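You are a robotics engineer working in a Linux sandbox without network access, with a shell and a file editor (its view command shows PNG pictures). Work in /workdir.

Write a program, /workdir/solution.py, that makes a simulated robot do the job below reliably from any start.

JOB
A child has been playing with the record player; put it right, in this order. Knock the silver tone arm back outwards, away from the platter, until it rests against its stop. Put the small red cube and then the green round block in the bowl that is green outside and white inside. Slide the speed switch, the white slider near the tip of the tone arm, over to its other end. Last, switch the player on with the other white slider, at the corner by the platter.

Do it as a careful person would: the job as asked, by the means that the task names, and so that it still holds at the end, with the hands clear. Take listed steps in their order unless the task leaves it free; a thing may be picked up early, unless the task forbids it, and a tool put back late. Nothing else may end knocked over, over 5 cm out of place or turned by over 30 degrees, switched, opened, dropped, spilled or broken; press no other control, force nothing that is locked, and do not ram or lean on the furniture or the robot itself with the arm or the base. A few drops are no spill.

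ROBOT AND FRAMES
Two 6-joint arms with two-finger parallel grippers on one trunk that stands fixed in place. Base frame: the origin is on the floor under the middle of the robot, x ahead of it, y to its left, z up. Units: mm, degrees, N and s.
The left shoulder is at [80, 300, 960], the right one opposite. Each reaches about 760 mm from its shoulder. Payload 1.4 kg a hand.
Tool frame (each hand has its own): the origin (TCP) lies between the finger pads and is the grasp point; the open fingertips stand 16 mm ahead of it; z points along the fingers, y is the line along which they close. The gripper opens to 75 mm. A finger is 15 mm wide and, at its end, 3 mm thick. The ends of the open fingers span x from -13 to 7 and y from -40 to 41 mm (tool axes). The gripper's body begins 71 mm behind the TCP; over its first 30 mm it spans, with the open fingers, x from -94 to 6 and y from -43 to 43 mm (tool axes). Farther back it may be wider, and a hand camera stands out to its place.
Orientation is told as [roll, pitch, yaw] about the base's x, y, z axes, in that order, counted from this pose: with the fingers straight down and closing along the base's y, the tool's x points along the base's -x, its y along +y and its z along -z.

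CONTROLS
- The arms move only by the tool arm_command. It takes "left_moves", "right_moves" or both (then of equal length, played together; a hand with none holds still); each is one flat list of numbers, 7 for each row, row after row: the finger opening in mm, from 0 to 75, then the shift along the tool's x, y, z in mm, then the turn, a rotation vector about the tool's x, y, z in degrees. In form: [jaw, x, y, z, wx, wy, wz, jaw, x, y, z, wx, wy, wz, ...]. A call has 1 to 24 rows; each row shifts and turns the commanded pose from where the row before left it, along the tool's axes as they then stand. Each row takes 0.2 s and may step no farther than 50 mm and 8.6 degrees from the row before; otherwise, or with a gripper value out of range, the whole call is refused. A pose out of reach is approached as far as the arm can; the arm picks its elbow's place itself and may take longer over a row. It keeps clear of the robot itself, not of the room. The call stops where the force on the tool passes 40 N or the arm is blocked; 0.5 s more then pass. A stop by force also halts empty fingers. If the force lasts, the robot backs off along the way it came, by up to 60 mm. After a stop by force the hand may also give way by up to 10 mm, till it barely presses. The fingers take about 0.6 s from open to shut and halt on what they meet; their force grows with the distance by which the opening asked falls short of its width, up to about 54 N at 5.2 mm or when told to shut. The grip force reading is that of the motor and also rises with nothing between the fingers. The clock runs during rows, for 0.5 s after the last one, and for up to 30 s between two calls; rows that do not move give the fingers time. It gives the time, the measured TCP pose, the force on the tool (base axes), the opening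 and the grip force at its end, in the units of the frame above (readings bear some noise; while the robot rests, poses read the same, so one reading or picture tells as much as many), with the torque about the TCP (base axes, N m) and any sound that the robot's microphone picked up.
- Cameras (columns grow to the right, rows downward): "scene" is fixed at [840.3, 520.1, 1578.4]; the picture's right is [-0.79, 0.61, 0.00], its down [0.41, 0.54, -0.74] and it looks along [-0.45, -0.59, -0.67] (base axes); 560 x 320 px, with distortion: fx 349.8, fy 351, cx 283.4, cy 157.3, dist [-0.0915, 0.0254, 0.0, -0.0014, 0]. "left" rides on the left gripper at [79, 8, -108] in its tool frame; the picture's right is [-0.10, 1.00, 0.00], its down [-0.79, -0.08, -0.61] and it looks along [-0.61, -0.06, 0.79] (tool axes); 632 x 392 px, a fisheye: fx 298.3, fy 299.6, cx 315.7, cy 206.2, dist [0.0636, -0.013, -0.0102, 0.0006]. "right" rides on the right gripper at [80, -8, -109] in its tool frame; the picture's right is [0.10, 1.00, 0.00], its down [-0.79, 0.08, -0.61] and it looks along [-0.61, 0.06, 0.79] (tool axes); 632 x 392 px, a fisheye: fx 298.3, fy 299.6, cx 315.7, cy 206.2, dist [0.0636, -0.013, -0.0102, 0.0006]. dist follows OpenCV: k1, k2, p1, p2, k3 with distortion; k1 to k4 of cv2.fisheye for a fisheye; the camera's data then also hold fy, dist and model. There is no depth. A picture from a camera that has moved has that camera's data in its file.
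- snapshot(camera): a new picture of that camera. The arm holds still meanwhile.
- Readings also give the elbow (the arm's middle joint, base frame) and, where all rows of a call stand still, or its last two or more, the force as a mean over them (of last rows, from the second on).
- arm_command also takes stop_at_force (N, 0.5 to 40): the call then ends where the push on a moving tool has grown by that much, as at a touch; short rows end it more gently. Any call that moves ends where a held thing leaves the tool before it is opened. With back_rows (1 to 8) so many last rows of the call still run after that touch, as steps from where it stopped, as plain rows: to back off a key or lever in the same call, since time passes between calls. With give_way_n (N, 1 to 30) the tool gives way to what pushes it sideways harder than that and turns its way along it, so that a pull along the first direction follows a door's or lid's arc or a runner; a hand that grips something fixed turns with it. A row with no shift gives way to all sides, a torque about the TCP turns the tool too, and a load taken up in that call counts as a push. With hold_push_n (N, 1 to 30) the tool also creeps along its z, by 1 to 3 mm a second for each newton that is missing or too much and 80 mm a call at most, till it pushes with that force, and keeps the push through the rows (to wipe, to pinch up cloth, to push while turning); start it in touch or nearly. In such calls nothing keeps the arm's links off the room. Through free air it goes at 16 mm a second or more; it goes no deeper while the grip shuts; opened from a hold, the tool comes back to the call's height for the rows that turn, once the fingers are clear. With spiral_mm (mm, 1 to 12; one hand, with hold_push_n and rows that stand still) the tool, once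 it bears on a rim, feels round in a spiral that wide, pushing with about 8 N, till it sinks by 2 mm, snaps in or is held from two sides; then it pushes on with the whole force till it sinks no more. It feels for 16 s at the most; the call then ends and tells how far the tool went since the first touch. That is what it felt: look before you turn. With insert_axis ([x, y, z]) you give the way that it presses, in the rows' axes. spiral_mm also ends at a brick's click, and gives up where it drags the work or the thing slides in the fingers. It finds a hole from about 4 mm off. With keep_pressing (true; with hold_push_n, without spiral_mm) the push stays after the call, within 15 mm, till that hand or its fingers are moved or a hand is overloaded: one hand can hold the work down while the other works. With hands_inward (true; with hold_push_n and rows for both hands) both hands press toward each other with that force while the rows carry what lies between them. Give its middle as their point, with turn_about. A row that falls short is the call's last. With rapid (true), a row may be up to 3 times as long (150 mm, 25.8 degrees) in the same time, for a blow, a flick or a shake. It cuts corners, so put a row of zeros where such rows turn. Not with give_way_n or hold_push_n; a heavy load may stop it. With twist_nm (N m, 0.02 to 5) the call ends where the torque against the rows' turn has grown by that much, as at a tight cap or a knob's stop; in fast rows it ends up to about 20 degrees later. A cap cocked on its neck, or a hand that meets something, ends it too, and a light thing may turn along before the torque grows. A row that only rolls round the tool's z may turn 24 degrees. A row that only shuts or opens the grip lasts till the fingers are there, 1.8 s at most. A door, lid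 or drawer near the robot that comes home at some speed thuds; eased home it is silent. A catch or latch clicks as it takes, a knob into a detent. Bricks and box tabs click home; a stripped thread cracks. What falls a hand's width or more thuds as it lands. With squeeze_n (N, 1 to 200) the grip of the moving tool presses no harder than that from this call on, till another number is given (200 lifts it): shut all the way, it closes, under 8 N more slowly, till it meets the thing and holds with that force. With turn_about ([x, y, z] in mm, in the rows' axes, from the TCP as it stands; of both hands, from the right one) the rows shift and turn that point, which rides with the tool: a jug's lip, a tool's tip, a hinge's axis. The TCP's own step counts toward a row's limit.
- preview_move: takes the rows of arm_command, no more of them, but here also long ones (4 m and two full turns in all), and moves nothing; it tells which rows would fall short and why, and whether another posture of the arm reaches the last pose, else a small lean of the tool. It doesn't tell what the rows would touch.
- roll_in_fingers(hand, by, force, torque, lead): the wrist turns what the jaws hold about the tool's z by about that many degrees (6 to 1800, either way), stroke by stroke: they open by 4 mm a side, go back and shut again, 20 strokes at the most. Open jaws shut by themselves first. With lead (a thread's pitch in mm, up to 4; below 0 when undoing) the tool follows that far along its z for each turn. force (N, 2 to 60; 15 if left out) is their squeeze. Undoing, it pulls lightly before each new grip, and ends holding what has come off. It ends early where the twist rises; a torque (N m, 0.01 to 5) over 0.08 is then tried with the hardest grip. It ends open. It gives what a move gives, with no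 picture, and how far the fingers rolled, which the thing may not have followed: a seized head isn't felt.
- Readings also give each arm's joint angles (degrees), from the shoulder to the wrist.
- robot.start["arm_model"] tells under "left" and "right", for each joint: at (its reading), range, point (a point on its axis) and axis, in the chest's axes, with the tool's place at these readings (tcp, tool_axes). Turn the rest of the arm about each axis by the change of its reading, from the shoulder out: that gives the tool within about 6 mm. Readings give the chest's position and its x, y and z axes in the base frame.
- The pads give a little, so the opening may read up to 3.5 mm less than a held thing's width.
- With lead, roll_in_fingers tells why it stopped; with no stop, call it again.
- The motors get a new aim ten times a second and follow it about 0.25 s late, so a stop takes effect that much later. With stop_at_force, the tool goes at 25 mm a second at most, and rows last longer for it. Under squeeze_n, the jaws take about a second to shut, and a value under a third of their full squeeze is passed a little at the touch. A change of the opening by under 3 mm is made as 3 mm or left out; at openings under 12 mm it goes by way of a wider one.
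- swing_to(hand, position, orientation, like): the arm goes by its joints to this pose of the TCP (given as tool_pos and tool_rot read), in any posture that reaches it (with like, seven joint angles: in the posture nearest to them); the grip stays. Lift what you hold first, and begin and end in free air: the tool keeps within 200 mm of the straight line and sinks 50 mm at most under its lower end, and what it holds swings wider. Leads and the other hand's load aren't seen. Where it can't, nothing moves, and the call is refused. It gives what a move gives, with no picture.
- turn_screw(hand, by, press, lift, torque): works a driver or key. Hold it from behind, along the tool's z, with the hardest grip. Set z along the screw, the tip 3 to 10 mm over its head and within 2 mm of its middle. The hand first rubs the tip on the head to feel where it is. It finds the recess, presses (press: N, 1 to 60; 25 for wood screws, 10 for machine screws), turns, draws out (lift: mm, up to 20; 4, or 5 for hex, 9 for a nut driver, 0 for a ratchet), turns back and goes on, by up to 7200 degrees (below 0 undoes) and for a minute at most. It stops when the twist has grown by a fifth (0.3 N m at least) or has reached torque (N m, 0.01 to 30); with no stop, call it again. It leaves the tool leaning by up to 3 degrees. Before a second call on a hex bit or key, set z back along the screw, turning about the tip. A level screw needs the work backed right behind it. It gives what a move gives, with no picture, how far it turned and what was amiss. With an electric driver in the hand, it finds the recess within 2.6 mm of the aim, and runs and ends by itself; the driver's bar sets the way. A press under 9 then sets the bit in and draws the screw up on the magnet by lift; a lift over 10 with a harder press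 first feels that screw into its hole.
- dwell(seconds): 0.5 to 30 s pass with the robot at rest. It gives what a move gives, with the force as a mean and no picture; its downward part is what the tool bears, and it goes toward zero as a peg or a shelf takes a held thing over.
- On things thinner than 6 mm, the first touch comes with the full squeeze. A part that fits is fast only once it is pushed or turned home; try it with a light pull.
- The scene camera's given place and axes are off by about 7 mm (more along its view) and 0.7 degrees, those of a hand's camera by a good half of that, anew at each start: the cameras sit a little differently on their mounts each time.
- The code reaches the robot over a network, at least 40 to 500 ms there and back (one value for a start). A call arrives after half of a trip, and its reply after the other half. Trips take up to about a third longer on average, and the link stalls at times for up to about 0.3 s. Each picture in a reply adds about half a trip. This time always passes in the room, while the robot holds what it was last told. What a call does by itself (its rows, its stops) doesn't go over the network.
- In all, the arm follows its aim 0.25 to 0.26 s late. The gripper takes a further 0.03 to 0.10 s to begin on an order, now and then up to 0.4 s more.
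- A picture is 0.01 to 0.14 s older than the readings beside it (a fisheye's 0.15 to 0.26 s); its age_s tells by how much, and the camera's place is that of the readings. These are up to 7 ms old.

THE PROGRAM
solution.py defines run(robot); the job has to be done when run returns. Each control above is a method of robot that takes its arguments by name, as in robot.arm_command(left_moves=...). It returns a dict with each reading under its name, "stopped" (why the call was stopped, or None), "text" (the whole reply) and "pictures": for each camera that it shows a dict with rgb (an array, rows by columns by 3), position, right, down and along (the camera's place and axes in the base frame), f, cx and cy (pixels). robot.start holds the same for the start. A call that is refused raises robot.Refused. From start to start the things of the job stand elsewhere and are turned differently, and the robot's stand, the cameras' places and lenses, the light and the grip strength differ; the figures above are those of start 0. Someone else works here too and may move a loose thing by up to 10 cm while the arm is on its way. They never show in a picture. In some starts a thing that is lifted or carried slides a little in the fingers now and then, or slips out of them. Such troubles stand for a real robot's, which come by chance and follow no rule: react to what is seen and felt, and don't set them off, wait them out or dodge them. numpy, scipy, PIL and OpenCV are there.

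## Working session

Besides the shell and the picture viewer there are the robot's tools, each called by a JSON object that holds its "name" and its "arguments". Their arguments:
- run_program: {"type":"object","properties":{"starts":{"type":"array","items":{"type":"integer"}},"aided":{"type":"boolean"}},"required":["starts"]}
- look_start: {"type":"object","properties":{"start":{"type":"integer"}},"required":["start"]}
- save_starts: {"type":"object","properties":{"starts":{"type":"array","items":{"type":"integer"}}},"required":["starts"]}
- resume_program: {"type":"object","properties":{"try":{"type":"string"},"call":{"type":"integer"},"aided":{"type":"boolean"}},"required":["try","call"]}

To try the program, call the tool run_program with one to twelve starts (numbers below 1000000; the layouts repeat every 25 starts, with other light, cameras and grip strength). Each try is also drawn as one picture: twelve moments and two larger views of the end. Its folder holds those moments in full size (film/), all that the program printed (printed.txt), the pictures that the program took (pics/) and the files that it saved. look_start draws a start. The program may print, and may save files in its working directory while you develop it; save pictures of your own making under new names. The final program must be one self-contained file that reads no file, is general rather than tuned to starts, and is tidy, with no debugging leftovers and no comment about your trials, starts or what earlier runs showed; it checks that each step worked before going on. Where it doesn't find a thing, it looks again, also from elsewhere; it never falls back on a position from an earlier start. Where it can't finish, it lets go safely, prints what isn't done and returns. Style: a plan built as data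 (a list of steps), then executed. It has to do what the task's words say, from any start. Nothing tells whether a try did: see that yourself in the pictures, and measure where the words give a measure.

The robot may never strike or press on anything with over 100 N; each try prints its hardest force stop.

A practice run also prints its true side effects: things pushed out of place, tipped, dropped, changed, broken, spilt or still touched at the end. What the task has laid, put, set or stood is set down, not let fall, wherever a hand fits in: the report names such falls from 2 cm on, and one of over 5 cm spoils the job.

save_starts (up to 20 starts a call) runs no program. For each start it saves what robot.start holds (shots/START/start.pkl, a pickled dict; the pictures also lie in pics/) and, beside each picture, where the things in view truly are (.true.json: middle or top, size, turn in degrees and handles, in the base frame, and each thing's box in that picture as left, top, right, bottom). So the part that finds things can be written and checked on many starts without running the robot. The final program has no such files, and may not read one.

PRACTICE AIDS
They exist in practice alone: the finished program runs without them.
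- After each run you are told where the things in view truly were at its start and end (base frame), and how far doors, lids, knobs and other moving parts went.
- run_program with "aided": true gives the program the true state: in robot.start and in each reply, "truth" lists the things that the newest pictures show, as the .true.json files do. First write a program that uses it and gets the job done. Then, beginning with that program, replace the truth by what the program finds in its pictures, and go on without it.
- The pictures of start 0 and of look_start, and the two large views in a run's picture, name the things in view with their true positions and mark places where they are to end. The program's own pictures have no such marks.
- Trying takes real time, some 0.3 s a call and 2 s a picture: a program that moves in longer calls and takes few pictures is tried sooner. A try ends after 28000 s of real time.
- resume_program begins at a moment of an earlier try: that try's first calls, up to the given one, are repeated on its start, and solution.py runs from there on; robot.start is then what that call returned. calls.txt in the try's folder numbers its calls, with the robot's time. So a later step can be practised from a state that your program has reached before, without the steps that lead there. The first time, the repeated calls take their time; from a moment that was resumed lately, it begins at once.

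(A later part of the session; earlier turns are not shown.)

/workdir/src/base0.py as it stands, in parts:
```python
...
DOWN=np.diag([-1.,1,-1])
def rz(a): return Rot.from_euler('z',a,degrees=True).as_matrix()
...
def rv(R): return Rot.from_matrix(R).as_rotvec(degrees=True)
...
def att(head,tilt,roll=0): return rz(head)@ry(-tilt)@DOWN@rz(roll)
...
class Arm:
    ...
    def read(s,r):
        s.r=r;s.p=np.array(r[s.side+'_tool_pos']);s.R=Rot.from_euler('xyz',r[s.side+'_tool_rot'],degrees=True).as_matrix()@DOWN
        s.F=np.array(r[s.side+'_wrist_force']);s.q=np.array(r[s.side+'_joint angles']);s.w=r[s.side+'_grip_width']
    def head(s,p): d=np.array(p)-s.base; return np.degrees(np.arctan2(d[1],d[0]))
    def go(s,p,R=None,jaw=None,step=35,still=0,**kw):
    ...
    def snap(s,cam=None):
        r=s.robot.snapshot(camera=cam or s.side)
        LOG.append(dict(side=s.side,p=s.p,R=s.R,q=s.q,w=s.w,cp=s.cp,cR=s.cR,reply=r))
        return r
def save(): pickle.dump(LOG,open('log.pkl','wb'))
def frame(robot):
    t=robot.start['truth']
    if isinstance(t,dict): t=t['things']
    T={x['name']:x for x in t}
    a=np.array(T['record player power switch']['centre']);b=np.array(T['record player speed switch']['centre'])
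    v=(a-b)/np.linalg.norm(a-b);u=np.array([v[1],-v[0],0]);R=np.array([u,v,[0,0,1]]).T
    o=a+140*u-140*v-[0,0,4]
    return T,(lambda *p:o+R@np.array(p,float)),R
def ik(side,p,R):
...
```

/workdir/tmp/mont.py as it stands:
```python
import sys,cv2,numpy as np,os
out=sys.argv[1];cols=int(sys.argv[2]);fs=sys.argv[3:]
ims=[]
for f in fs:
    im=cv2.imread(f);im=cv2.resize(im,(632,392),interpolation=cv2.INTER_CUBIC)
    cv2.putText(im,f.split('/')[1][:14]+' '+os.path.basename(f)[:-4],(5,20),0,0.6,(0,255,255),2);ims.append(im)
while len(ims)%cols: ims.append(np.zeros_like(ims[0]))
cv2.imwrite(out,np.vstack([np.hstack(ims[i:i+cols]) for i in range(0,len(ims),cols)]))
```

```bash
cd /workdir; head -40 runs/005_start8/printed.txt | cut -c1-250;  python3 tmp/mont.py tmp/a.png 3 $(ls runs/005_start8/pics/*.png | grep -v 000_ | sed -n '1p;2p;5p;6p;9p;10p')
```

```text
left t 1.2 cmd [397.9 300.9 975.5] err [-2.4  0.  -3.1] rot [-0.   0.6  0.1] F [-4.3 -0.2 -3.9] w 0.0 q [-0.3 24.5  0.  76.5 79.5 89.6 -0.2] stop None []
left t 3.2 cmd [611.1 220.1 957.1] err [0.  3.  4.4] rot [-0.5 -0.3  0.2] F [ 1.5 -0.2  1. ] w 0.0 q [ 7.8 43.9  0.  52.4 48.3 89.5  0. ] stop None []
left t 4.3 cmd [611.1 220.1 917.1] err [1.1 1.4 0.3] rot [-0.3 -0.1  0.1] F [5.4 0.  2. ] w 0.0 q [ 8.  44.   0.  62.1 38.8 89.6  0.1] stop None []
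left t 5.2 cmd [611.1 220.1 902.1] err [2.3 1.5 3.5] rot [-0.4 -0.5  0.1] F [8.3 0.4 2.6] w 0.0 q [ 7.9 44.1  0.  65.  35.4 89.6  0.1] stop None []
left t 6.0 cmd [611.1 220.1 897.1] err [1.6 1.2 4.2] rot [-0.4 -0.4  0.1] F [3.5 0.  1.4] w 0.0 q [ 8.  44.1  0.  65.9 34.5 89.6  0.1] stop None []
left t 6.9 cmd [611.1 220.1 893.1] err [3.3 2.8 5.7] rot [-0.2 -1.   0.3] F [ 1.3 -0.1  3.5] w 0.0 q [ 7.9 44.1  0.  66.5 33.4 89.9  0. ] stop None []
left t 7.7 cmd [611.1 220.1 889.1] err [5.5 3.3 9.5] rot [ 0.1 -1.6  0.5] F [ 4.8 -0.5  3.6] w 0.0 q [ 8.  44.   0.  67.  32.4 90.4  0. ] stop None []
left t 8.6 cmd [611.1 220.1 885.1] err [ 7.3  3.7 13.5] rot [ 0.3 -2.2  0.7] F [ 4.6 -0.2  4.4] w 0.0 q [ 8.  44.1  0.  67.2 31.6 90.8  0. ] stop None []
left t 9.4 cmd [611.1 220.1 881.1] err [ 9.5  4.4 17.5] rot [ 0.4 -3.1  0.8] F [ 5.4 -0.9  5. ] w 0.0 q [ 8.  43.8  0.  68.  30.2 91.   0. ] stop None []
    truth [('r tone arm', 22.0), ('cube block', [706.0, 101.0, 894.0]), ('ound block', [605.0, 126.0, 909.0]), ('eed switch', 16.0), ('wer switch', 0.0), ('er platter', 6.2), ('ord player', [695.0, 119.0, 839.0]), (' cue lever', 0.0), ('layer cord', 
left t 10.9 cmd [601.9 206.5 881.1] err [12.   6.  17.6] rot [ 0.8 -3.1  1. ] F [ 7.4 -0.1  4.1] w 0.0 q [ 9.4 42.6  0.  70.1 29.4 91.4 -0.2] stop None []
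left t 12.2 cmd [595.3 191.6 881.1] err [11.2  4.  17.3] rot [ 0.5 -3.2  0.9] F [ 4.2 -0.1  4.4] w 0.0 q [11.2 41.4  0.  72.3 28.3 91.3 -0.2] stop None []
left t 13.4 cmd [591.5 175.8 881.1] err [10.4  2.8 17.1] rot [ 0.2 -3.2  0.7] F [-0.8  0.5  2.9] w 0.0 q [12.9 41.   0.  72.9 27.9 91.  -0.1] stop None []
left t 14.6 cmd [590.5 159.5 881.1] err [ 8.2  1.8 17.1] rot [-0.3 -3.3  0.5] F [-3.9  1.7  1.2] w 0.0 q [14.6 41.2  0.  72.7 27.8 90.6 -0.1] stop None []
left t 15.9 cmd [592.5 143.3 881.1] err [ 7.8  1.  17.3] rot [-0.6 -3.2  0.3] F [-5.3  2.6  1.1] w 0.0 q [16.2 42.8  0.  70.  29.1 90.4 -0.1] stop None []
left t 17.1 cmd [597.2 127.6 881.1] err [ 9.1 -2.  17.1] rot [-0.9 -3.1  0.2] F [-12.6   3.8   1. ] w 0.0 q [17.7 45.7  0.  64.9 31.2 90.1  0. ] stop None []
    truth [('r tone arm', 22.0), ('cube block', [752.0, 144.0, 894.0]), ('ound block', [685.0, 65.0, 909.0]), ('eed switch', 16.0), ('wer switch', 0.0), ('er platter', -57.9), ('ord player', [695.0, 119.0, 839.0]), (' cue lever', 0.0)]
left t 18.6 cmd [597.2 127.6 957.1] err [0.6 1.  3.8] rot [-0.1 -0.7  0.1] F [-2.6  1.7  0.5] w 0.0 q [17.7 46.3  0.  48.6 49.4 90.1 -0.1] stop None []
    truth [('r tone arm', 22.0), ('cube block', [752.0, 144.0, 894.0]), ('ound block', [685.0, 65.0, 909.0]), ('eed switch', 16.0), ('wer switch', 0.0), ('er platter', -57.8), ('ord player', [695.0, 119.0, 839.0]), (' cue lever', 0.0)]
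left t 20.6 cmd [544.5 317.8 938.8] err [ 3.3 -0.6 -3.5] rot [ 0.1  0.2 -0.1] F [ 3.8  0.  -0.3] w 0.0 q [-2.  39.4  0.  62.  56.8 90.1  0. ] stop None []
left t 21.7 cmd [544.5 317.8 890.8] err [2.1 1.  0.5] rot [ 0.1 -0.1  0. ] F [5.5 1.5 1.7] w 0.0 q [-2.2 39.3  0.  72.1 46.4 90.1  0. ] stop None []
    truth [('r tone arm', 22.0), ('cube block', [752.0, 144.0, 894.0]), ('ound block', [685.0, 65.0, 909.0]), ('eed switch', 16.0), ('wer switch', 0.0), ('er platter', -57.8), ('ord player', [695.0, 119.0, 839.0]), (' cue lever', 0.0)]
left t 22.7 cmd [544.5 317.8 881.8] err [1.4 0.9 2.4] rot [ 0.2 -0.1  0.1] F [3.3 0.2 1. ] w 0.0 q [-2.1 39.4  0.  73.7 44.8 90.1 -0.1] stop None []
    truth [('r tone arm', 22.0), ('cube block', [752.0, 144.0, 894.0]), ('ound block', [685.0, 65.0, 909.0]), ('eed switch', 16.0), ('wer switch', 0.0), ('er platter', -57.8), ('ord player', [695.0, 119.0, 839.0]), (' cue lever', 0.0)]
left t 24.1 cmd [544.8 305.9 881.8] err [1.6 2.7 2.1] rot [ 0.2 -0.2  0.3] F [1.7 1.2 1.7] w 0.0 q [-0.9 39.3  0.  73.8 44.6 90.2  0. ] stop None []
left t 25.2 cmd [544.9 300.  881.8] err [0.6 3.8 1. ] rot [ 0.4 -0.1  0.5] F [2.8 0.6 2.5] w 0.0 q [-0.3 39.3  0.  74.1 44.5 90.4  0. ] stop None []
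left t 26.2 cmd [545.1 294.1 881.8] err [0.4 8.8 1.1] rot [ 0.8 -0.1  1. ] F [2.1 1.6 0.1] w 0.0 q [-0.1 39.3  0.  74.1 44.5 90.8 -0.1] stop None []
left t 27.3 cmd [545.2 288.1 881.8] err [-0.  14.2  0.9] rot [ 1.9 -0.   1.4] F [-3.5  2.7 -1.4] w 0.0 q [ 0.4 39.3  0.  74.1 44.5 91.9 -0.3] stop None []
left t 28.3 cmd [545.4 282.2 881.8] err [ 0.  19.4  1.1] rot [ 2.4 -0.1  1.8] F [-4.5  3.6 -1.4] w 0.0 q [ 0.7 39.3  0.  74.1 44.5 92.4 -0.5] stop None []
left t 29.4 cmd [545.5 276.3 881.8] err [-0.1 24.5  0.8] rot [ 3.3 -0.1  2.1] F [-2.2  5.  -1.9] w 0.0 q [ 1.1 39.3  0.  74.1 44.5 93.2 -0.8] stop None []
left t 30.4 cmd [545.7 270.4 881.8] err [ 0.  19.1  1.1] rot [ 3.3 -0.2  1.5] F [4.1 2.6 1.3] w 0.0 q [ 2.5 39.4  0.  73.9 44.6 93.3 -0.8] stop None []
    truth [('r tone arm', 22.0), ('cube block', [737.0, 118.0, 894.0]), ('ound block', [641.0, 81.0, 909.0]), ('eed switch', 16.0), ('wer switch', 12.2), ('er platter', -29.2), ('ord player', [695.0, 119.0, 839.0]), (' cue lever', 0.0)]
left t 31.7 cmd [544.8 305.9 881.8] err [ 0.2 -7.4 -1.3] rot [-0.1 -0.1 -1. ] F [ 0.8 -1.3  1.2] w 0.0 q [ 0.1 39.3  0.  74.7 43.9 89.9 -0.1] stop None []
left t 32.9 cmd [544.  305.9 978.5] err [-1.2 -4.4 -7.4] rot [-0.   0.5 -0.3] F [ 3.   0.2 -0.4] w 0.0 q [-0.2 35.5  0.  60.8 59.3 90.   0.2] stop None []
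    truth [('r tone arm', 22.0), ('cube block', [752.0, 172.0, 894.0]), ('ound block', [730.0, 71.0, 909.0]), ('eed switch', 16.0), ('wer switch', 12.2), ('er platter', 634.4), ('ord player', [695.0, 119.0, 839.0]), (' cue lever', 0.0)]
    truth [('r tone arm', 22.0), ('cube block', [662.0, 110.0, 894.0]), ('ound block', [608.0, 198.0, 909.0]), ('eed switch', 16.0), ('wer switch', 12.2), ('er platter', 1130.3), ('ord player', [695.0, 119.0, 839.0]), (' cue lever', 0.0)]
left t 37.3 cmd [ 670.7  308.9 1014. ] err [-0.5 -2.7 10. ] rot [-0.1 -0.8 -0.1] F [-2.7 -1.7  1.6] w 0.0 q [ -0.6  28.2   0.   91.  -15.   90.1   0.1] stop None []
left t 39.9 cmd [670.7 308.9 964. ] err [ 1.2 -2.   7.8] rot [-0.1 -0.6 -0.1] F [ 0.7 -1.2  3.1] w 0.0 q [ -0.6  32.6   0.   96.5 -24.8  90.    0.1] stop None []
left t 41.4 cmd [670.7 308.9 944. ] err [ 1.8 -1.8  7.7] rot [-0.1 -0.6 -0.1] F [-0.4  0.   2.6] w 0.0 q [ -0.7  34.7   0.   98.1 -28.5  90.    0.1] stop None []
left t 42.4 cmd [670.7 308.9 934. ] err [ 1.9 -1.4  8.6] rot [-0.1 -0.5 -0.1] F [ 0.4 -0.1  1.3] w 0.0 q [ -0.7  35.8   0.   98.8 -30.   90.    0.1] stop None []
```

View /workdir/tmp/a.png

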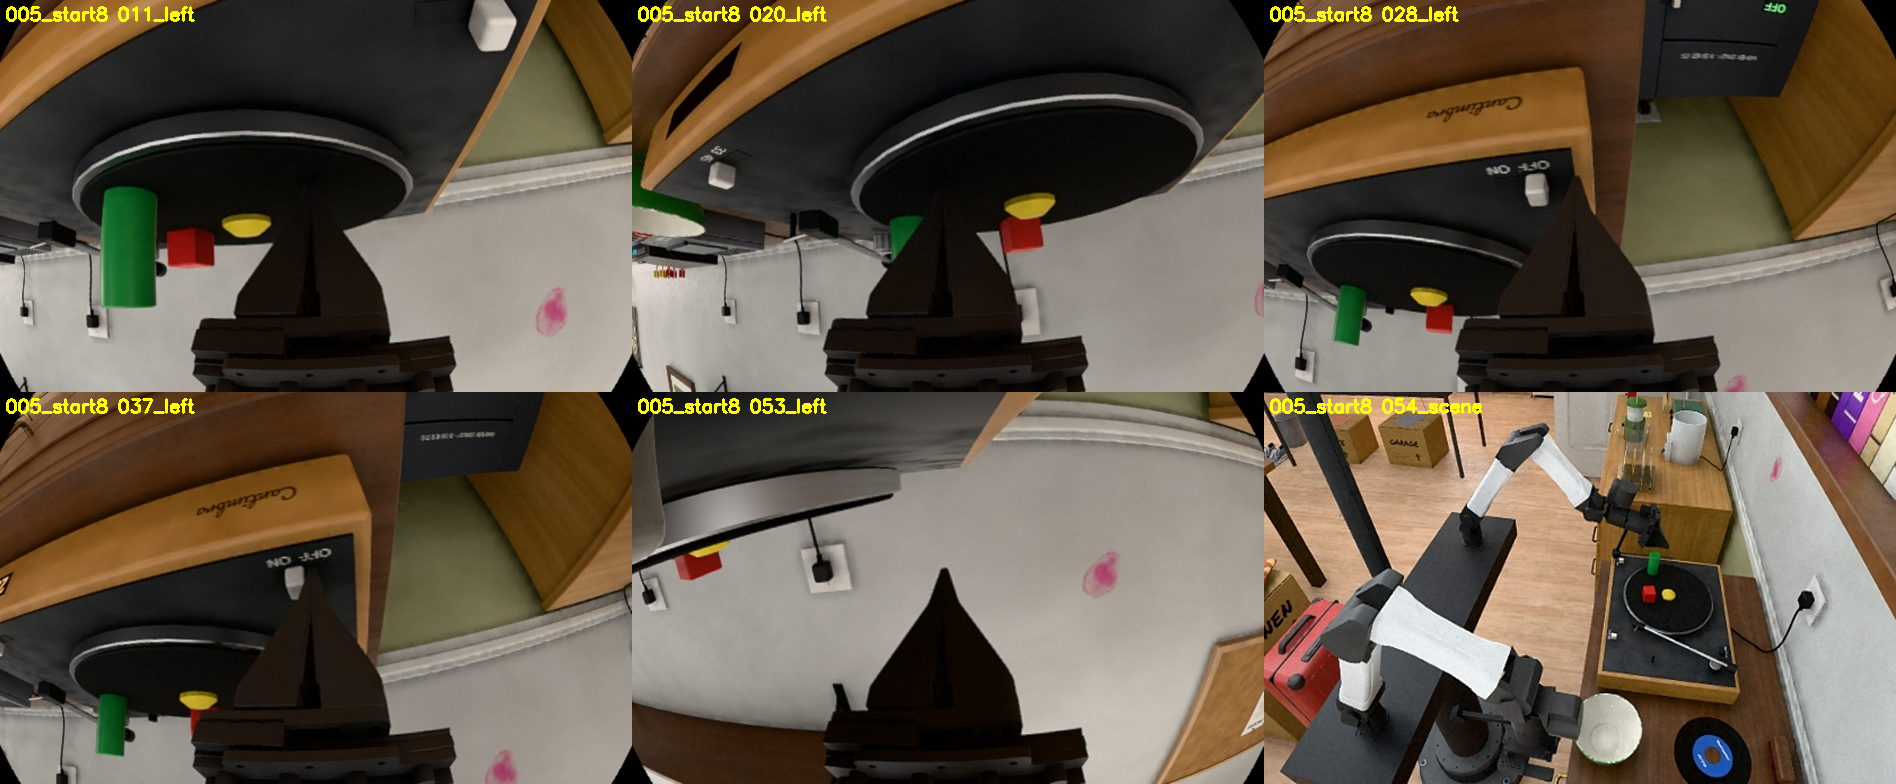

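```bash
cd /workdir; cat > src/e1.py <<'E'
def run(robot):
    T,W,RP=frame(robot);FR=[]
    rng=np.random.default_rng(int(abs(W(0,0,0)[0]*7)))
    yaw=np.degrees(np.arctan2(RP[1,0],RP[0,0]))
    for side in ('left','right'):
        a=Arm(robot,side)
        def G(p,t,h=None,snap=True,**k):
            for t in range(t,60,4):
                R=att(a.head(p) if h is None else h,t);q,D=ik(side,p,R)
                if q is not None and q[3]<84 and D<511:
                    q0=ik(side,a.p,a.R)[0]
                    a.go(p,R,still=2,**k)
                    FR.append((side,q0,q,ik(side,a.p,a.R)[0],a.F,a.q))
                    if snap:a.snap()
                    return True
        def home():
            h=a.head(np.array(robot.start[side+'_tool_pos']))
            p=a.base+rz(h)@[380,0,90];R=att(h,40)
            r=robot.swing_to(hand=side,position=list(p),orientation=list(Rot.from_matrix(R@DOWN).as_euler('xyz',degrees=True)))
            a.read(r);a.cp=p;a.cR=R;print('swing',r['clock'],a.p-p,rv(a.R@R.T),r['stopped'])
        home();a.go(a.cp,jaw=75);a.snap()
        if side=='left':
            G(W(-230,90,170),22)
            G(W(-140,140,50),24,yaw,jaw=36)
            G(W(-140,100,130),30,snap=False)
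            G(W(-80,20,110),44,jaw=60)
            G(W(-130,-90,110),44,jaw=0)
        else:
            G(W(-230,-170,170),22)
            G(W(-140,-146,55),26,yaw,jaw=36)
            G(W(-150,-100,110),40,jaw=60)
            b=np.array(T['cereal bowl']['centre'])
            G(b+[-20,0,130],25,jaw=30)
        home()
        c=a.base+rz(a.head(a.cp))@[560,0,70]
        G(c,44,snap=False)
        for i in range(10): G(c+rng.uniform(-1,1,3)*(20 if i%2 else 5),44,snap=False,step=8)
        home()
    a.snap('scene')
    save();pickle.dump((FR,robot.start),open('fr.pkl','wb'))
E
cat src/base0.py src/e1.py > solution.py
```

```text
(no output)
```

{"name": "run_program", "arguments": {"starts": [3,5,11,18], "aided": true}}

```text
start 3: the program ran to its end; ended at 77 s after 50 calls; force stops 0; side effects: none; picture: runs/006_start3/film.png
truly, at the start (base frame, mm): record player tone arm middle [730.0, 69.0, 902.0], turned to 22.0 degrees (shut 0.0, open 47.0); cube block middle [719.0, 172.0, 904.0], turned 103.0 degrees; cereal bowl middle [605.0, -155.0, 838.0], turned 116.0 degrees; round block middle [604.0, 302.0, 919.0], turned -146.0 degrees; record player speed switch middle [549.0, 75.0, 878.0], slid to 16.0 (shut 0.0, open 16.0); record player power switch middle [518.0, 359.0, 878.0], slid to 0.0 (shut 0.0, open 16.0); cassette recorder record button middle [624.0, -293.0, 862.0], slid to -0.0 (shut 0.0, open 3.0); cassette recorder rewind button middle [627.0, -323.0, 862.0], slid to -0.0 (shut 0.0, open 3.0); cassette recorder play button middle [630.0, -353.0, 862.0], slid to -0.0 (shut 0.0, open 3.0); cassette recorder stop button middle [634.0, -382.0, 862.0], slid to -0.0 (shut 0.0, open 3.0); cassette recorder eject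 button middle [637.0, -412.0, 862.0], slid to -0.0 (shut 0.0, open 3.0); record player platter middle [672.0, 235.0, 881.0], turned to -0.0 degrees (shut 0.0, open 360.0); record player middle [676.0, 196.0, 849.0], turned -84.0 degrees; cassette middle [614.0, -530.0, 808.0], turned -78.0 degrees; cassette recorder middle [735.0, -341.0, 831.0], turned -84.0 degrees; cassette recorder lid middle [749.0, -340.0, 862.0], turned to 0.4 degrees (shut 0.0, open 95.0)
truly, at the end (base frame, mm): record player tone arm middle [730.0, 69.0, 902.0], turned to 22.0 degrees (shut 0.0, open 47.0); cube block middle [719.0, 172.0, 904.0], turned 103.0 degrees; cereal bowl middle [605.0, -155.0, 838.0], turned 116.0 degrees; round block middle [604.0, 302.0, 919.0], turned -146.0 degrees; record player speed switch middle [549.0, 75.0, 878.0], slid to 16.0 (shut 0.0, open 16.0); record player power switch middle [518.0, 359.0, 878.0], slid to 0.0 (shut 0.0, open 16.0); cassette recorder record button middle [624.0, -293.0, 862.0], slid to -0.0 (shut 0.0, open 3.0); cassette recorder rewind button middle [627.0, -323.0, 862.0], slid to -0.0 (shut 0.0, open 3.0); cassette recorder play button middle [630.0, -353.0, 862.0], slid to -0.0 (shut 0.0, open 3.0); cassette recorder stop button middle [634.0, -382.0, 862.0], slid to -0.0 (shut 0.0, open 3.0); cassette recorder eject button middle [637.0, -412.0, 862.0], slid to -0.0 (shut 0.0, open 3.0); record player platter middle [672.0, 235.0, 881.0], turned to -0.0 degrees (shut 0.0, open 360.0); record player middle [676.0, 196.0, 849.0], turned -84.0 degrees; cassette recorder lid middle [749.0, -340.0, 862.0], turned to 0.4 degrees (shut 0.0, open 95.0); cassette recorder middle [735.0, -341.0, 831.0], turned -84.0 degrees; cassette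 middle [614.0, -530.0, 808.0], turned -78.0 degrees
truly, parts that move: record player tone arm turns from 0 (shut) to 47 (open) degrees: 22 at the start, 22 to 22 on the way, 22 at the end; record player speed switch slides from 0 (shut) to 16 (open) mm: 16 at the start, 16 to 16 on the way, 16 at the end; record player power switch slides from 0 (shut) to 16 (open) mm: 0 at the start, 0 to 0 on the way, 0 at the end; cassette recorder record button slides from 0 (shut) to 3 (open) mm: -0 at the start, -0 to -0 on the way, -0 at the end; cassette recorder rewind button slides from 0 (shut) to 3 (open) mm: -0 at the start, -0 to -0 on the way, -0 at the end; cassette recorder play button slides from 0 (shut) to 3 (open) mm: -0 at the start, -0 to -0 on the way, -0 at the end; cassette recorder stop button slides from 0 (shut) to 3 (open) mm: -0 at the start, -0 to -0 on the way, -0 at the end; cassette recorder eject button slides from 0 (shut) to 3 (open) mm: -0 at the start, -0 to -0 on the way, -0 at the end
9.9 -0.3] stop None []
right t 44.0 cmd [ 462.2   41.1 1044. ] err [ 2.1 -2.7  3.9] rot [ 0.4 -0.4 -0.7] F [-5.4 -6.1 -3.4] w 75.0 q [40.  36.3  0.  46.4 58.7 90.2  0.4] stop None []
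right t 46.8 cmd [549.   74.7 929. ] err [-2.9 -3.9  1.5] rot [0.1 0.  0.3] F [-4.8 -5.9 -0.6] w 36.1 q [ 42.2  55.7   0.   42.3  42.  114.7  26.5] stop None []
right t 49.6 cmd [534.1 119.3 984. ] err [ -2.9   0.4 -14.7] rot [-0.9  1.2 -0.3] F [ 0.   0.4 -2. ] w 60.0 q [41.8 50.2  0.  47.3 32.  90.4  0.5] stop None []
right t 52.9 cmd [ 585. -155.  968.] err [-0.8  0.6  0.3] rot [0.2 0.  0.1] F [-8.2 -2.8 -3.5] w 29.9 q [15.5 50.8  0.  36.1 64.1 89.8  0. ] stop None []
swing 55.1 [ 2.5  1.7 -0.9] [-0.2  0.5  0.3] None
right t 57.5 cmd [ 620. -303. 1030.] err [-0.3  0.6  4.3] rot [-0.1 -0.5  0.2] F [-9.7  0.6 -3.7] w 29.9 q [-0.2 37.1  0.  51.5 46.9 90.  -0.2] stop None []
right t 58.9 cmd [ 618.9 -300.3 1030.3] err [ 0.7 -0.9  2.9] rot [-0.1 -0.4 -0. ] F [ 3.3 -0.1  1.7] w 29.9 q [-0.1 37.2  0.  51.6 46.9 90.1 -0.1] stop None []
right t 60.8 cmd [ 622.9 -303.7 1046.2] err [-0.4  1.   5.5] rot [-0.1 -0.7  0.2] F [-8.   0.4 -3.7] w 29.9 q [-0.2 40.   0.  42.6 52.7 90.  -0.2] stop None []
right t 62.6 cmd [ 616.6 -303.1 1031.9] err [ 0.7  0.9 -7.2] rot [-0.1  1.   0.2] F [ 7.6 -0.4  2.6] w 29.9 q [-0.2 37.5  0.  52.3 47.2 90.  -0.2] stop None []
right t 64.2 cmd [ 606.4 -306.9 1020.1] err [ 0.1  3.1 -6.9] rot [-0.2  1.   0.3] F [7.  0.7 3. ] w 29.9 q [-0.3 33.4  0.  61.5 42.1 90.1 -0.1] stop None []
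right t 65.8 cmd [ 616.8 -305.3 1029.8] err [-1.1  1.7  4.6] rot [-0.2 -0.6  0.2] F [-7.5 -0.5 -2.8] w 29.9 q [-0.3 35.6  0.  54.  45.8 90.2 -0.1] stop None []
right t 67.9 cmd [ 636.2 -321.3 1033.1] err [0.3 2.8 5.7] rot [-0.2 -1.   0.3] F [-8.7  0.7 -3.7] w 29.9 q [-1.8 43.6  0.  39.6 51.8 90.2 -0.1] stop None []
right t 70.0 cmd [ 619.6 -301.4 1032.1] err [ 0.6 -0.7 -5.5] rot [ 0.   0.8 -0.1] F [ 8.3 -0.7  2.9] w 29.9 q [-0.2 38.5  0.  50.1 48.2 90.   0. ] stop None []
right t 71.6 cmd [ 614.8 -303.6 1046.2] err [  1.4   0.7 -12.2] rot [0.  1.  0.1] F [ 0.1 -0.4 -2.8] w 29.9 q [-0.3 38.1  0.  49.  49.9 90.   0. ] stop None []
right t 73.5 cmd [ 622.9 -306.8 1028. ] err [-0.4  2.3  4.1] rot [-0.  -0.2  0.3] F [3.5 0.5 1.8] w 29.9 q [-0.5 38.3  0.  50.  47.6 90.   0. ] stop None []
right t 75.3 cmd [ 611.5 -310.2 1014. ] err [ 0.   2.8 -4.9] rot [0.  0.6 0.3] F [7.9 0.9 2.7] w 29.9 q [-0.7 34.3  0.  61.3 41.  90.1  0.1] stop None []
swing 76.8 [ 1.4 -1.   1.4] [-0.  -0.4 -0.2] None

start 5: the program ran to its end; ended at 54 s after 42 calls; force stops 0; side effects: none; picture: runs/006_start5/film.png
truly, at the start (base frame, mm): record player tone arm middle [635.0, 440.0, 902.0], turned to 22.0 degrees (shut 0.0, open 47.0); cube block middle [523.0, 568.0, 904.0], turned 107.0 degrees; cereal bowl middle [643.0, 199.0, 838.0], turned -159.0 degrees; round block middle [431.0, 609.0, 919.0], turned -130.0 degrees; record player speed switch middle [482.0, 342.0, 878.0], slid to 16.0 (shut 0.0, open 16.0); record player power switch middle [296.0, 560.0, 878.0], slid to 0.0 (shut 0.0, open 16.0); record player platter middle [493.0, 544.0, 881.0], turned to -0.0 degrees (shut 0.0, open 360.0); record player middle [519.0, 514.0, 849.0], turned -49.0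 degrees; paper shredder switch middle [209.0, 729.0, 531.0], slid to 0.0 (shut 0.0, open 16.0)
truly, at the end (base frame, mm): record player tone arm middle [635.0, 440.0, 902.0], turned to 22.0 degrees (shut 0.0, open 47.0); cube block middle [523.0, 568.0, 904.0], turned 107.0 degrees; cereal bowl middle [643.0, 199.0, 838.0], turned -159.0 degrees; round block middle [431.0, 609.0, 919.0], turned -130.0 degrees; record player speed switch middle [482.0, 342.0, 878.0], slid to 16.0 (shut 0.0, open 16.0); record player power switch middle [296.0, 560.0, 878.0], slid to 0.0 (shut 0.0, open 16.0); record player platter middle [493.0, 544.0, 881.0], turned to -0.0 degrees (shut 0.0, open 360.0); record player middle [519.0, 514.0, 849.0], turned -49.0 degrees
truly, parts that move: record player tone arm turns from 0 (shut) to 47 (open) degrees: 22 at the start, 22 to 22 on the way, 22 at the end; record player speed switch slides from 0 (shut) to 16 (open) mm: 16 at the start, 16 to 16 on the way, 16 at the end; record player power switch slides from 0 (shut) to 16 (open) mm: 0 at the start, 0 to 0 on the way, 0 at the end; record player platter turns from 0 (shut) to 360 (open) degrees: -0 at the start, -0 to -0 on the way, -0 at the end; paper shredder switch slides from 0 (shut) to 16 (open) mm: 0 at the start, 0 to 0 on the way, 0 at the end; record player cue lever slides from 0 (shut) to 16 (open) mm: 0 at the start, 0 to 0 on the way, 0 at the end; cassette recorder record button slides from 0 (shut) to 3 (open) mm: -0 at the start, -0 to -0 on the way, -0 at the end; cassette recorder eject button slides from 0 (shut) to 3 (open) mm: -0 at the start, -0 to -0 on the way, -0 at the end
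] F [3.  6.3 3.5] w 0.0 q [-68.8  33.3   0.   62.3  41.5  90.   -0.1] stop None []
left t 29.7 cmd [ 265.4  820.6 1034.1] err [-0.7  0.   2.8] rot [ 0.3 -0.   0.1] F [-3.7 -7.  -2.8] w 0.0 q [-68.5  37.5   0.   50.2  48.   90.1   0. ] stop None []
left t 31.5 cmd [ 257.4  814.5 1011.5] err [ 1.8  1.1 -5.5] rot [-0.8  0.5  0. ] F [2.  6.2 1.7] w 0.0 q [-68.8  34.9   0.   60.9  41.1  90.3   0.1] stop None []
swing 32.7 [0.2 2.7 1.5] [ 0.9 -0.3  0.2] None
swing 33.8 [1.1 0.6 7.6] [ 0.  -1.1  0.1] None
right t 34.6 cmd [ 440.  -299.4 1050. ] err [1.2 0.8 6.2] rot [ 0.  -0.8  0.1] F [-0.5  1.1  0.3] w 75.1 q [ 0.2 -2.4  0.  96.4 45.2 89.9 -0.1] stop None []
swing 35.6 [1.2 0.8 6.2] [ 0.  -0.8  0.1] None
right t 37.8 cmd [ 620.  -299.2 1030. ] err [-0.3  2.1  3.8] rot [ 0.1 -0.7  0.2] F [-8.8  0.1 -3.7] w 75.1 q [ 0.2 36.8  0.  52.2 46.4 89.9  0. ] stop None []
right t 39.0 cmd [ 617.6 -304.1 1025.6] err [ 0.3  4.3 -6.9] rot [0.1 0.7 0.4] F [6.5 0.5 2.1] w 75.1 q [ 0.  36.9  0.  54.8 45.  89.9  0. ] stop None []
right t 40.4 cmd [ 629.5 -306.9 1027.2] err [0.3 2.3 5.3] rot [ 0.1 -1.1  0.3] F [-8.  -0.1 -3.3] w 75.1 q [-0.5 39.6  0.  48.1 47.2 90.   0. ] stop None []
right t 41.8 cmd [ 619.1 -300.6 1030.4] err [ 1.7 -1.  -9.7] rot [ 0.   1.3 -0.1] F [7.5 0.  2.8] w 75.1 q [-0.2 38.8  0.  51.  47.5 90.1  0.1] stop None []
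right t 43.2 cmd [ 619.4 -295.7 1020.6] err [-0.3 -2.  -7.2] rot [ 0.1  1.2 -0.2] F [ 6.9 -0.3  2.7] w 75.1 q [ 0.2 37.5  0.  54.7 45.  89.9  0.1] stop None []
right t 44.6 cmd [ 620.6 -298.8 1030.3] err [0.7 0.1 3.9] rot [ 0.1 -0.7 -0.1] F [-0.4  0.1  1.2] w 75.1 q [ 0.1 37.4  0.  51.1 46.8 89.9  0.1] stop None []
right t 46.2 cmd [ 608.2 -285.5 1043. ] err [ 2.  -1.3 -7.5] rot [ 0.1  0.6 -0.2] F [ 4.1 -0.7  1.3] w 75.1 q [ 1.3 35.5  0.  53.2 47.8 89.9  0.1] stop None []
right t 47.8 cmd [ 618.9 -297.5 1034.9] err [0.5 3.6 5.7] rot [ 0.1 -0.6  0.3] F [-6.5  0.5 -3.4] w 75.1 q [ 0.6 37.5  0.  49.5 48.5 89.9  0.1] stop None []
right t 49.6 cmd [ 608.5 -285.8 1015.5] err [ 0.3 -1.5 -6.1] rot [-0.   0.7 -0.2] F [ 6.9 -0.1  1.3] w 75.1 q [ 1.3 33.7  0.  62.2 40.8 90.   0. ] stop None []
right t 51.4 cmd [ 623.3 -301.2 1032.3] err [-0.7  1.7  2.6] rot [-0.1 -0.8  0.2] F [-11.3   0.6  -6.3] w 75.1 q [ 0.1 37.6  0.  50.7 46.9 90.1  0. ] stop None []
right t 53.0 cmd [ 609.6 -288.3 1035.1] err [ 0.9 -2.8 -8.6] rot [-0.2  1.2 -0.3] F [4.7 0.1 1. ] w 75.1 q [ 1.  35.7  0.  54.6 46.9 90.1 -0.1] stop None []
swing 54.3 [ 0.4  1.6 -2.2] [-0.1  0.7  0.4] None

start 11: the program ran to its end; ended at 78 s after 50 calls; force stops 0; side effects: none; picture: runs/006_start11/film.png
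truly, at the start (base frame, mm): record player tone arm middle [719.0, -102.0, 896.0], turned to 22.0 degrees (shut 0.0, open 47.0); cube block middle [772.0, 20.0, 897.0], turned -1.0 degrees; cereal bowl middle [550.0, -269.0, 831.0], turned 6.0 degrees; round block middle [700.0, -6.0, 912.0], turned -56.0 degrees; record player speed switch middle [542.0, -59.0, 871.0], slid to 16.0 (shut 0.0, open 16.0); record player power switch middle [570.0, 225.0, 871.0], slid to 0.0 (shut 0.0, open 16.0); cassette recorder record button middle [541.0, -435.0, 855.0], slid to -0.0 (shut 0.0, open 3.0); cassette recorder rewind button middle [538.0, -465.0, 855.0], slid to -0.0 (shut 0.0, open 3.0); cassette recorder play button middle [535.0, -495.0, 855.0], slid to -0.0 (shut 0.0, open 3.0); cassette recorder stop button middle [532.0, -524.0, 855.0], slid to -0.0 (shut 0.0, open 3.0); cassette recorder eject button middle [529.0, -554.0, 855.0], slid to -0.0 (shut 0.0, open 3.0); cassette recorder middle [639.0, -505.0, 825.0], turned -96.0 degrees; cassette recorder lid middle [653.0, -506.0, 856.0], turned to 0.4 degrees (shut 0.0, open 95.0); sideboard tape top drawer middle [623.0, -400.0, 659.0], slid to 0.0 (shut 0.0, open 350.0); record player platter middle [696.0, 72.0, 875.0], turned to -0.0 degrees (shut 0.0, open 360.0); vinyl record middle [769.0, -306.0, 798.0], turned -66.0 degrees
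truly, at the end (base frame, mm): record player tone arm middle [719.0, -102.0, 896.0], turned to 22.0 degrees (shut 0.0, open 47.0); cube block middle [772.0, 20.0, 897.0], turned -1.0 degrees; cereal bowl middle [550.0, -269.0, 831.0], turned 6.0 degrees; round block middle [700.0, -6.0, 912.0], turned -56.0 degrees; record player speed switch middle [542.0, -59.0, 871.0], slid to 16.0 (shut 0.0, open 16.0); record player power switch middle [570.0, 225.0, 871.0], slid to 0.0 (shut 0.0, open 16.0); cassette recorder record button middle [541.0, -435.0, 855.0], slid to -0.0 (shut 0.0, open 3.0); cassette recorder rewind button middle [538.0, -465.0, 855.0], slid to -0.0 (shut 0.0, open 3.0); cassette recorder play button middle [535.0, -495.0, 855.0], slid to -0.0 (shut 0.0, open 3.0); cassette recorder stop button middle [532.0, -524.0, 855.0], slid to -0.0 (shut 0.0, open 3.0); cassette recorder eject button middle [529.0, -554.0, 855.0], slid to -0.0 (shut 0.0, open 3.0); cassette recorder lid middle [653.0, -506.0, 856.0], turned to 0.4 degrees (shut 0.0, open 95.0); cassette recorder middle [639.0, -505.0, 825.0], turned -96.0 degrees; record player platter middle [696.0, 72.0, 875.0], turned to -0.0 degrees (shut 0.0, open 360.0); vinyl record middle [769.0, -306.0, 798.0], turned -66.0 degrees; record player middle [692.0, 33.0, 842.0], turned -96.0 degrees
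truly, parts that move: record player tone arm turns from 0 (shut) to 47 (open) degrees: 22 at the start, 22 to 22 on the way, 22 at the end; record player speed switch slides from 0 (shut) to 16 (open) mm: 16 at the start, 16 to 16 on the way, 16 at the end; record player power switch slides from 0 (shut) to 16 (open) mm: 0 at the start, 0 to 0 on the way, 0 at the end; cassette recorder record button slides from 0 (shut) to 3 (open) mm: -0 at the start, -0 to -0 on the way, -0 at the end; cassette recorder rewind button slides from 0 (shut) to 3 (open) mm: -0 at the start, -0 to -0 on the way, -0 at the end; cassette recorder play button slides from 0 (shut) to 3 (open) mm: -0 at the start, -0 to -0 on the way, -0 at the end; cassette recorder stop button slides from 0 (shut) to 3 (open) mm: -0 at the start, -0 to -0 on the way, -0 at the end; cassette recorder eject button slides from 0 (shut) to 3 (open) mm: -0 at the start, -0 to -0 on the way, -0 at the end
 stop None []
right t 44.5 cmd [ 450.   -74.7 1037. ] err [-0.3 -3.6  3.7] rot [ 0.3 -0.7 -0.7] F [-5.2 -2.9 -4.6] w 75.0 q [29.7 33.1  0.  47.8 76.5 90.2  0.2] stop None []
right t 47.4 cmd [541.9 -59.6 922. ] err [-2.9  0.4  2.4] rot [ 0.6 -0.2  0.7] F [-6.9 -4.  -1.8] w 36.0 q [ 28.5  52.5   0.   42.   63.  103.5  30.8] stop None []
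right t 50.4 cmd [536.5 -12.9 977. ] err [ 1.2 -3.9 -6.6] rot [-0.5  0.6 -0.4] F [3.  2.1 0.3] w 60.0 q [30.7 39.   0.  60.4 41.4 90.1  0. ] stop None []
right t 53.8 cmd [ 530. -269.  961.] err [-0.2  0.4  4. ] rot [ 0.1 -0.6 -0. ] F [-4.7  0.6 -1. ] w 30.1 q [ 3.8 30.7  0.  69.9 53.8 89.9  0. ] stop None []
swing 55.7 [-0.5  1.2  3.7] [ 0.2 -0.1  0.3] None
right t 58.2 cmd [ 620.  -304.6 1030. ] err [-3.5  1.6  3.9] rot [-0.1 -0.5  0.1] F [-6.1 -0.6 -2.6] w 30.1 q [-0.3 35.9  0.  53.5 46.  90.1  0. ] stop None []
right t 59.6 cmd [ 620.7 -301.6 1029.5] err [-2.   0.2  5.7] rot [-0.1 -0.6 -0.1] F [-6.4 -0.3 -3.1] w 30.1 q [-0.1 36.8  0.  52.  46.7 90.1  0. ] stop None []
right t 61.3 cmd [ 621.9 -288.6 1022.4] err [-2.3 -0.1  6.3] rot [-0.1 -0.3 -0.1] F [ 0.  -0.6  0.8] w 30.1 q [ 1.2 36.9  0.  53.1 45.7 90.1  0.1] stop None []
right t 62.9 cmd [ 622.  -302.2 1028.4] err [-2.1  3.3  5.1] rot [-0.  -0.4  0.2] F [-6.7  0.5 -3.6] w 30.1 q [ 0.1 37.1  0.  51.6 46.8 90.   0.1] stop None []
right t 64.4 cmd [ 622.6 -306.5 1023.9] err [-1.3  2.1  8.2] rot [ 0.1 -0.6  0.2] F [-0.4  0.5  1.1] w 30.1 q [-0.4 37.3  0.  51.7 46.4 90.   0. ] stop None []
right t 65.8 cmd [ 617.8 -305.8 1029.4] err [ 1.7  2.  -1.8] rot [0.1 0.2 0.2] F [ 1.4  1.1 -0.5] w 30.1 q [-0.4 37.3  0.  52.3 46.6 90.   0. ] stop None []
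right t 67.7 cmd [ 605.9 -319.5 1036.7] err [ 1.9  2.7 -6.5] rot [-0.1  0.8  0.1] F [ 6.2 -0.2  2.6] w 30.1 q [-1.7 34.7  0.  55.7 46.5 90.3  0.1] stop None []
right t 69.7 cmd [ 622.7 -302.6 1031.7] err [ 0.5 -1.2  3.6] rot [-0.1 -0.4 -0.4] F [-1.3 -0.6 -0.1] w 30.1 q [-0.3 38.7  0.  48.5 48.4 90.2  0.2] stop None []
right t 71.8 cmd [ 636.4 -295.6 1011.2] err [-1.9 -1.8  4.9] rot [ 0.1 -0.2 -0.4] F [-6.3 -0.5 -1.6] w 30.1 q [ 0.3 41.   0.  49.  45.7 90.1  0.2] stop None []
right t 73.8 cmd [ 620.8 -301.4 1030.1] err [ 4.   1.5 -3.9] rot [0.1 0.2 0. ] F [ 7.8 -0.3  2.5] w 30.1 q [ 0.  39.   0.  49.8 47.3 90.   0.1] stop None []
right t 75.7 cmd [ 622.9 -297.9 1013. ] err [ 0.4 -0.9 -7.1] rot [ 0.1  1.  -0.1] F [ 7.7 -0.6  2.5] w 30.1 q [ 0.2 38.2  0.  55.5 43.3 90.1  0.1] stop None []
swing 77.2 [-1.2  0.7 -1. ] [0.1 0.7 0. ] None

start 18: the program ran to its end; ended at 63 s after 50 calls; force stops 0; side effects: none; picture: runs/006_start18/film.png
truly, at the start (base frame, mm): record player tone arm middle [786.0, -55.0, 897.0], turned to 22.0 degrees (shut 0.0, open 47.0); cube block middle [787.0, 67.0, 899.0], turned -176.0 degrees; cereal bowl middle [629.0, -243.0, 833.0], turned -83.0 degrees; round block middle [740.0, 161.0, 914.0], turned -30.0 degrees; record player speed switch middle [608.0, -19.0, 873.0], slid to 16.0 (shut 0.0, open 16.0); record player power switch middle [625.0, 267.0, 873.0], slid to 0.0 (shut 0.0, open 16.0); cassette recorder record button middle [621.0, -394.0, 857.0], slid to -0.0 (shut 0.0, open 3.0); cassette recorder rewind button middle [619.0, -424.0, 857.0], slid to -0.0 (shut 0.0, open 3.0); cassette recorder play button middle [617.0, -454.0, 857.0], slid to -0.0 (shut 0.0, open 3.0); cassette recorder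 eject button middle [614.0, -514.0, 857.0], slid to -0.0 (shut 0.0, open 3.0); cassette recorder middle [722.0, -460.0, 827.0], turned -93.0 degrees; cassette recorder lid middle [736.0, -461.0, 858.0], turned to 0.4 degrees (shut 0.0, open 95.0); cassette middle [572.0, -627.0, 804.0], turned -88.0 degrees; sideboard tape top drawer middle [701.0, -356.0, 661.0], slid to 0.0 (shut 0.0, open 350.0); record player platter middle [756.0, 119.0, 877.0], turned to -0.0 degrees (shut 0.0, open 360.0); record player middle [754.0, 79.0, 844.0], turned -93.0 degrees
truly, at the end (base frame, mm): record player tone arm middle [786.0, -55.0, 897.0], turned to 22.0 degrees (shut 0.0, open 47.0); cube block middle [787.0, 67.0, 899.0], turned -176.0 degrees; cereal bowl middle [629.0, -243.0, 833.0], turned -83.0 degrees; round block middle [740.0, 161.0, 914.0], turned -30.0 degrees; record player speed switch middle [608.0, -19.0, 873.0], slid to 16.0 (shut 0.0, open 16.0); record player power switch middle [625.0, 267.0, 873.0], slid to 0.0 (shut 0.0, open 16.0); cassette recorder record button middle [621.0, -394.0, 857.0], slid to -0.0 (shut 0.0, open 3.0); cassette recorder rewind button middle [619.0, -424.0, 857.0], slid to -0.0 (shut 0.0, open 3.0); cassette recorder play button middle [617.0, -454.0, 857.0], slid to -0.0 (shut 0.0, open 3.0); cassette recorder stop button middle [615.0, -484.0, 857.0], slid to -0.0 (shut 0.0, open 3.0); cassette recorder eject button middle [614.0, -514.0, 857.0], slid to -0.0 (shut 0.0, open 3.0); cassette recorder lid middle [736.0, -461.0, 858.0], turned to 0.4 degrees (shut 0.0, open 95.0); cassette recorder middle [722.0, -460.0, 827.0], turned -93.0 degrees; record player platter middle [756.0, 119.0, 877.0], turned to -0.0 degrees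 (shut 0.0, open 360.0); cassette middle [572.0, -627.0, 804.0], turned -88.0 degrees; record player middle [754.0, 79.0, 844.0], turned -93.0 degrees
truly, parts that move: record player tone arm turns from 0 (shut) to 47 (open) degrees: 22 at the start, 22 to 22 on the way, 22 at the end; record player speed switch slides from 0 (shut) to 16 (open) mm: 16 at the start, 16 to 16 on the way, 16 at the end; record player power switch slides from 0 (shut) to 16 (open) mm: 0 at the start, 0 to 0 on the way, 0 at the end; cassette recorder record button slides from 0 (shut) to 3 (open) mm: -0 at the start, -0 to -0 on the way, -0 at the end; cassette recorder rewind button slides from 0 (shut) to 3 (open) mm: -0 at the start, -0 to -0 on the way, -0 at the end; cassette recorder play button slides from 0 (shut) to 3 (open) mm: -0 at the start, -0 to -0 on the way, -0 at the end; cassette recorder eject button slides from 0 (shut) to 3 (open) mm: -0 at the start, -0 to -0 on the way, -0 at the end; cassette recorder lid turns from 0 (shut) to 95 (open) degrees: 0.4 at the start, 0.4 to 0.4 on the way, 0.4 at the end
8 89.9  0. ] stop None []
right t 35.6 cmd [ 516.8  -37.1 1039. ] err [ 0.9 -1.4  5.9] rot [ 0.2 -0.6 -0.5] F [-5.1 -3.4 -3.1] w 75.1 q [29.8 44.2  0.  31.6 69.6 90.3  0.3] stop None []
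right t 37.9 cmd [608.  -18.5 924. ] err [-0.9 -4.2  1.6] rot [0.1 0.2 0.2] F [-5.1 -4.  -1. ] w 36.0 q [ 31.6  56.3   0.   42.2  41.3 114.2  25.9] stop None []
right t 39.9 cmd [600.8  28.  979. ] err [-1.   0.6  7. ] rot [ 0.5 -0.6 -0.5] F [-7.6 -4.8 -2. ] w 60.0 q [31.4 55.2  0.  33.3 42.7 90.3  0.5] stop None []
right t 42.6 cmd [ 609. -243.  963.] err [-1.  -0.7  4.5] rot [ 0.1 -0.7 -0. ] F [-7.3 -1.1 -2.8] w 29.9 q [ 5.9 44.8  0.  48.8 52.7 90.   0. ] stop None []
swing 44.0 [1.3 1.7 0.4] [-0.1 -0.   0.3] None
right t 46.2 cmd [ 620.  -301.7 1030. ] err [1.6 1.9 5.5] rot [-0.  -0.3  0.2] F [-8.1 -0.3 -3.6] w 29.9 q [ 0.  38.1  0.  49.5 48.1 90.   0. ] stop None []
right t 47.4 cmd [ 616.6 -297.8 1033.3] err [ 2.2 -0.5 -4.4] rot [-0.   0.4 -0.1] F [ 2.1 -0.6  0.2] w 29.9 q [ 0.2 37.6  0.  51.5 47.4 90.   0. ] stop None []
right t 48.9 cmd [ 603.8 -285.  1030. ] err [ 1.5 -2.3 -7.4] rot [-0.   1.  -0.2] F [7.6 0.5 2.5] w 29.9 q [ 1.3 33.7  0.  59.  44.4 89.9 -0.1] stop None []
right t 50.7 cmd [ 623.  -300.2 1032.7] err [-0.9  3.2  1.6] rot [-0.1 -0.5  0.3] F [-7.5  1.4 -4.2] w 29.9 q [ 0.3 37.9  0.  50.2 47.4 90.1  0.1] stop None []
right t 52.3 cmd [ 634.2 -291.3 1023.8] err [-2.5 -2.5  3.1] rot [-0.1 -0.3 -0.1] F [-5.5 -0.4 -1.6] w 29.9 q [ 0.7 41.   0.  46.6 48.1 90.1 -0.2] stop None []
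right t 53.6 cmd [ 623.9 -298.9 1026.9] err [ 1.2  2.3 -9.2] rot [0.1 1.1 0.5] F [5.1 0.6 1.3] w 29.9 q [ 0.3 39.8  0.  50.  47.2 89.8 -0.1] stop None []
right t 55.2 cmd [ 635.2 -285.  1036. ] err [-0.6 -2.6  3. ] rot [ 0.  -0.7 -0.2] F [-7.2 -1.3 -3.9] w 29.9 q [ 1.2 43.1  0.  40.3 51.9 90.   0. ] stop None []
right t 57.0 cmd [ 616.9 -304.4 1034.9] err [ 1.5  1.1 -6. ] rot [-0.1  1.   0.1] F [6.4 0.4 3.2] w 29.9 q [-0.3 38.3  0.  50.  48.8 90.   0. ] stop None []
right t 58.8 cmd [ 603.1 -287.6 1047.4] err [ 2.5 -3.1 -5.7] rot [-0.   0.4 -0.2] F [ 5.5 -0.1  1.6] w 29.9 q [ 1.  34.3  0.  53.9 48.2 90.   0. ] stop None []
right t 60.5 cmd [ 623.  -297.8 1033.7] err [-1.3  0.8  2.3] rot [ 0.1 -0.3  0.1] F [-8.   1.1 -3.8] w 29.9 q [ 0.2 38.2  0.  49.1 48.4 89.8  0. ] stop None []
right t 61.9 cmd [ 630.8 -294.2 1030.7] err [-0.4 -0.3  4.7] rot [ 0.1 -0.6 -0. ] F [-6.2  0.1 -2.5] w 29.9 q [ 0.5 41.   0.  44.8 49.6 89.9  0. ] stop None []
swing 63.3 [ 1.   1.4 -2.5] [0.1 0.5 0.1] None
```

```bash
cd /workdir; cat > tmp/fr.py <<'E'
from cam import *
np.set_printoptions(precision=2)
for s in (3,5,11,18):
    FR,_=pickle.load(open(f'runs/006_start{s}/fr.pkl','rb'))
    for side in ('left','right'):
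        D=[f for f in FR if f[0]==side][-10:]
        mv=np.array([f[3]-f[1] for f in D]);lag=np.array([f[2]-f[3] for f in D])
        o=[]
        for j in range(5):
            a=lag[mv[:,j]>0.25,j];b=lag[mv[:,j]<-0.25,j]
            o.append('+%.2f±%.2f/%.2f±%.2f'%(a.mean(),a.std(),b.mean(),b.std()) if len(a) and len(b) else '-')
        print(s,side,o)
E
python3 tmp/fr.py; python3 tmp/mont.py tmp/a.png 3 $(ls runs/006_start11/pics/*.png | grep -v 000_ )
```

```text
3 left ['+0.20±0.07/-0.20±0.06', '+1.10±0.24/-0.93±0.30', '+0.35±0.36/-1.26±0.50', '+0.98±0.33/-0.48±0.16', '-']
3 right ['+0.07±0.00/-0.32±0.02', '+0.81±0.16/-0.78±0.19', '+0.42±0.29/-0.73±0.40', '+0.62±0.32/-0.43±0.19', '-']
5 left ['+0.26±0.09/-0.15±0.10', '+0.73±0.35/-1.03±0.19', '+0.74±0.43/-0.59±0.62', '+0.19±0.36/-0.75±0.32', '-']
5 right ['+0.18±0.06/-0.29±0.10', '+0.80±0.48/-1.04±0.34', '+0.29±0.50/-0.59±1.01', '+0.38±0.78/-0.21±0.42', '-']
11 left ['+0.09±0.06/-0.18±0.02', '+0.70±0.37/-1.01±0.25', '+0.47±0.46/-0.64±0.90', '+0.53±0.55/-0.41±0.53', '-']
11 right ['+0.06±0.09/-0.27±0.10', '+0.61±0.38/-1.15±0.14', '+0.72±0.37/-0.18±0.54', '+-0.12±0.22/-0.54±0.06', '-']
18 left ['+0.30±0.01/-0.30±0.06', '+0.67±0.46/-0.86±0.11', '+0.11±0.38/-0.72±0.85', '+0.60±0.47/-0.30±0.12', '-']
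18 right ['+0.23±0.10/-0.18±0.12', '+0.91±0.25/-1.11±0.22', '+0.71±0.44/-1.15±0.57', '+0.79±0.42/-0.38±0.42', '-']
```

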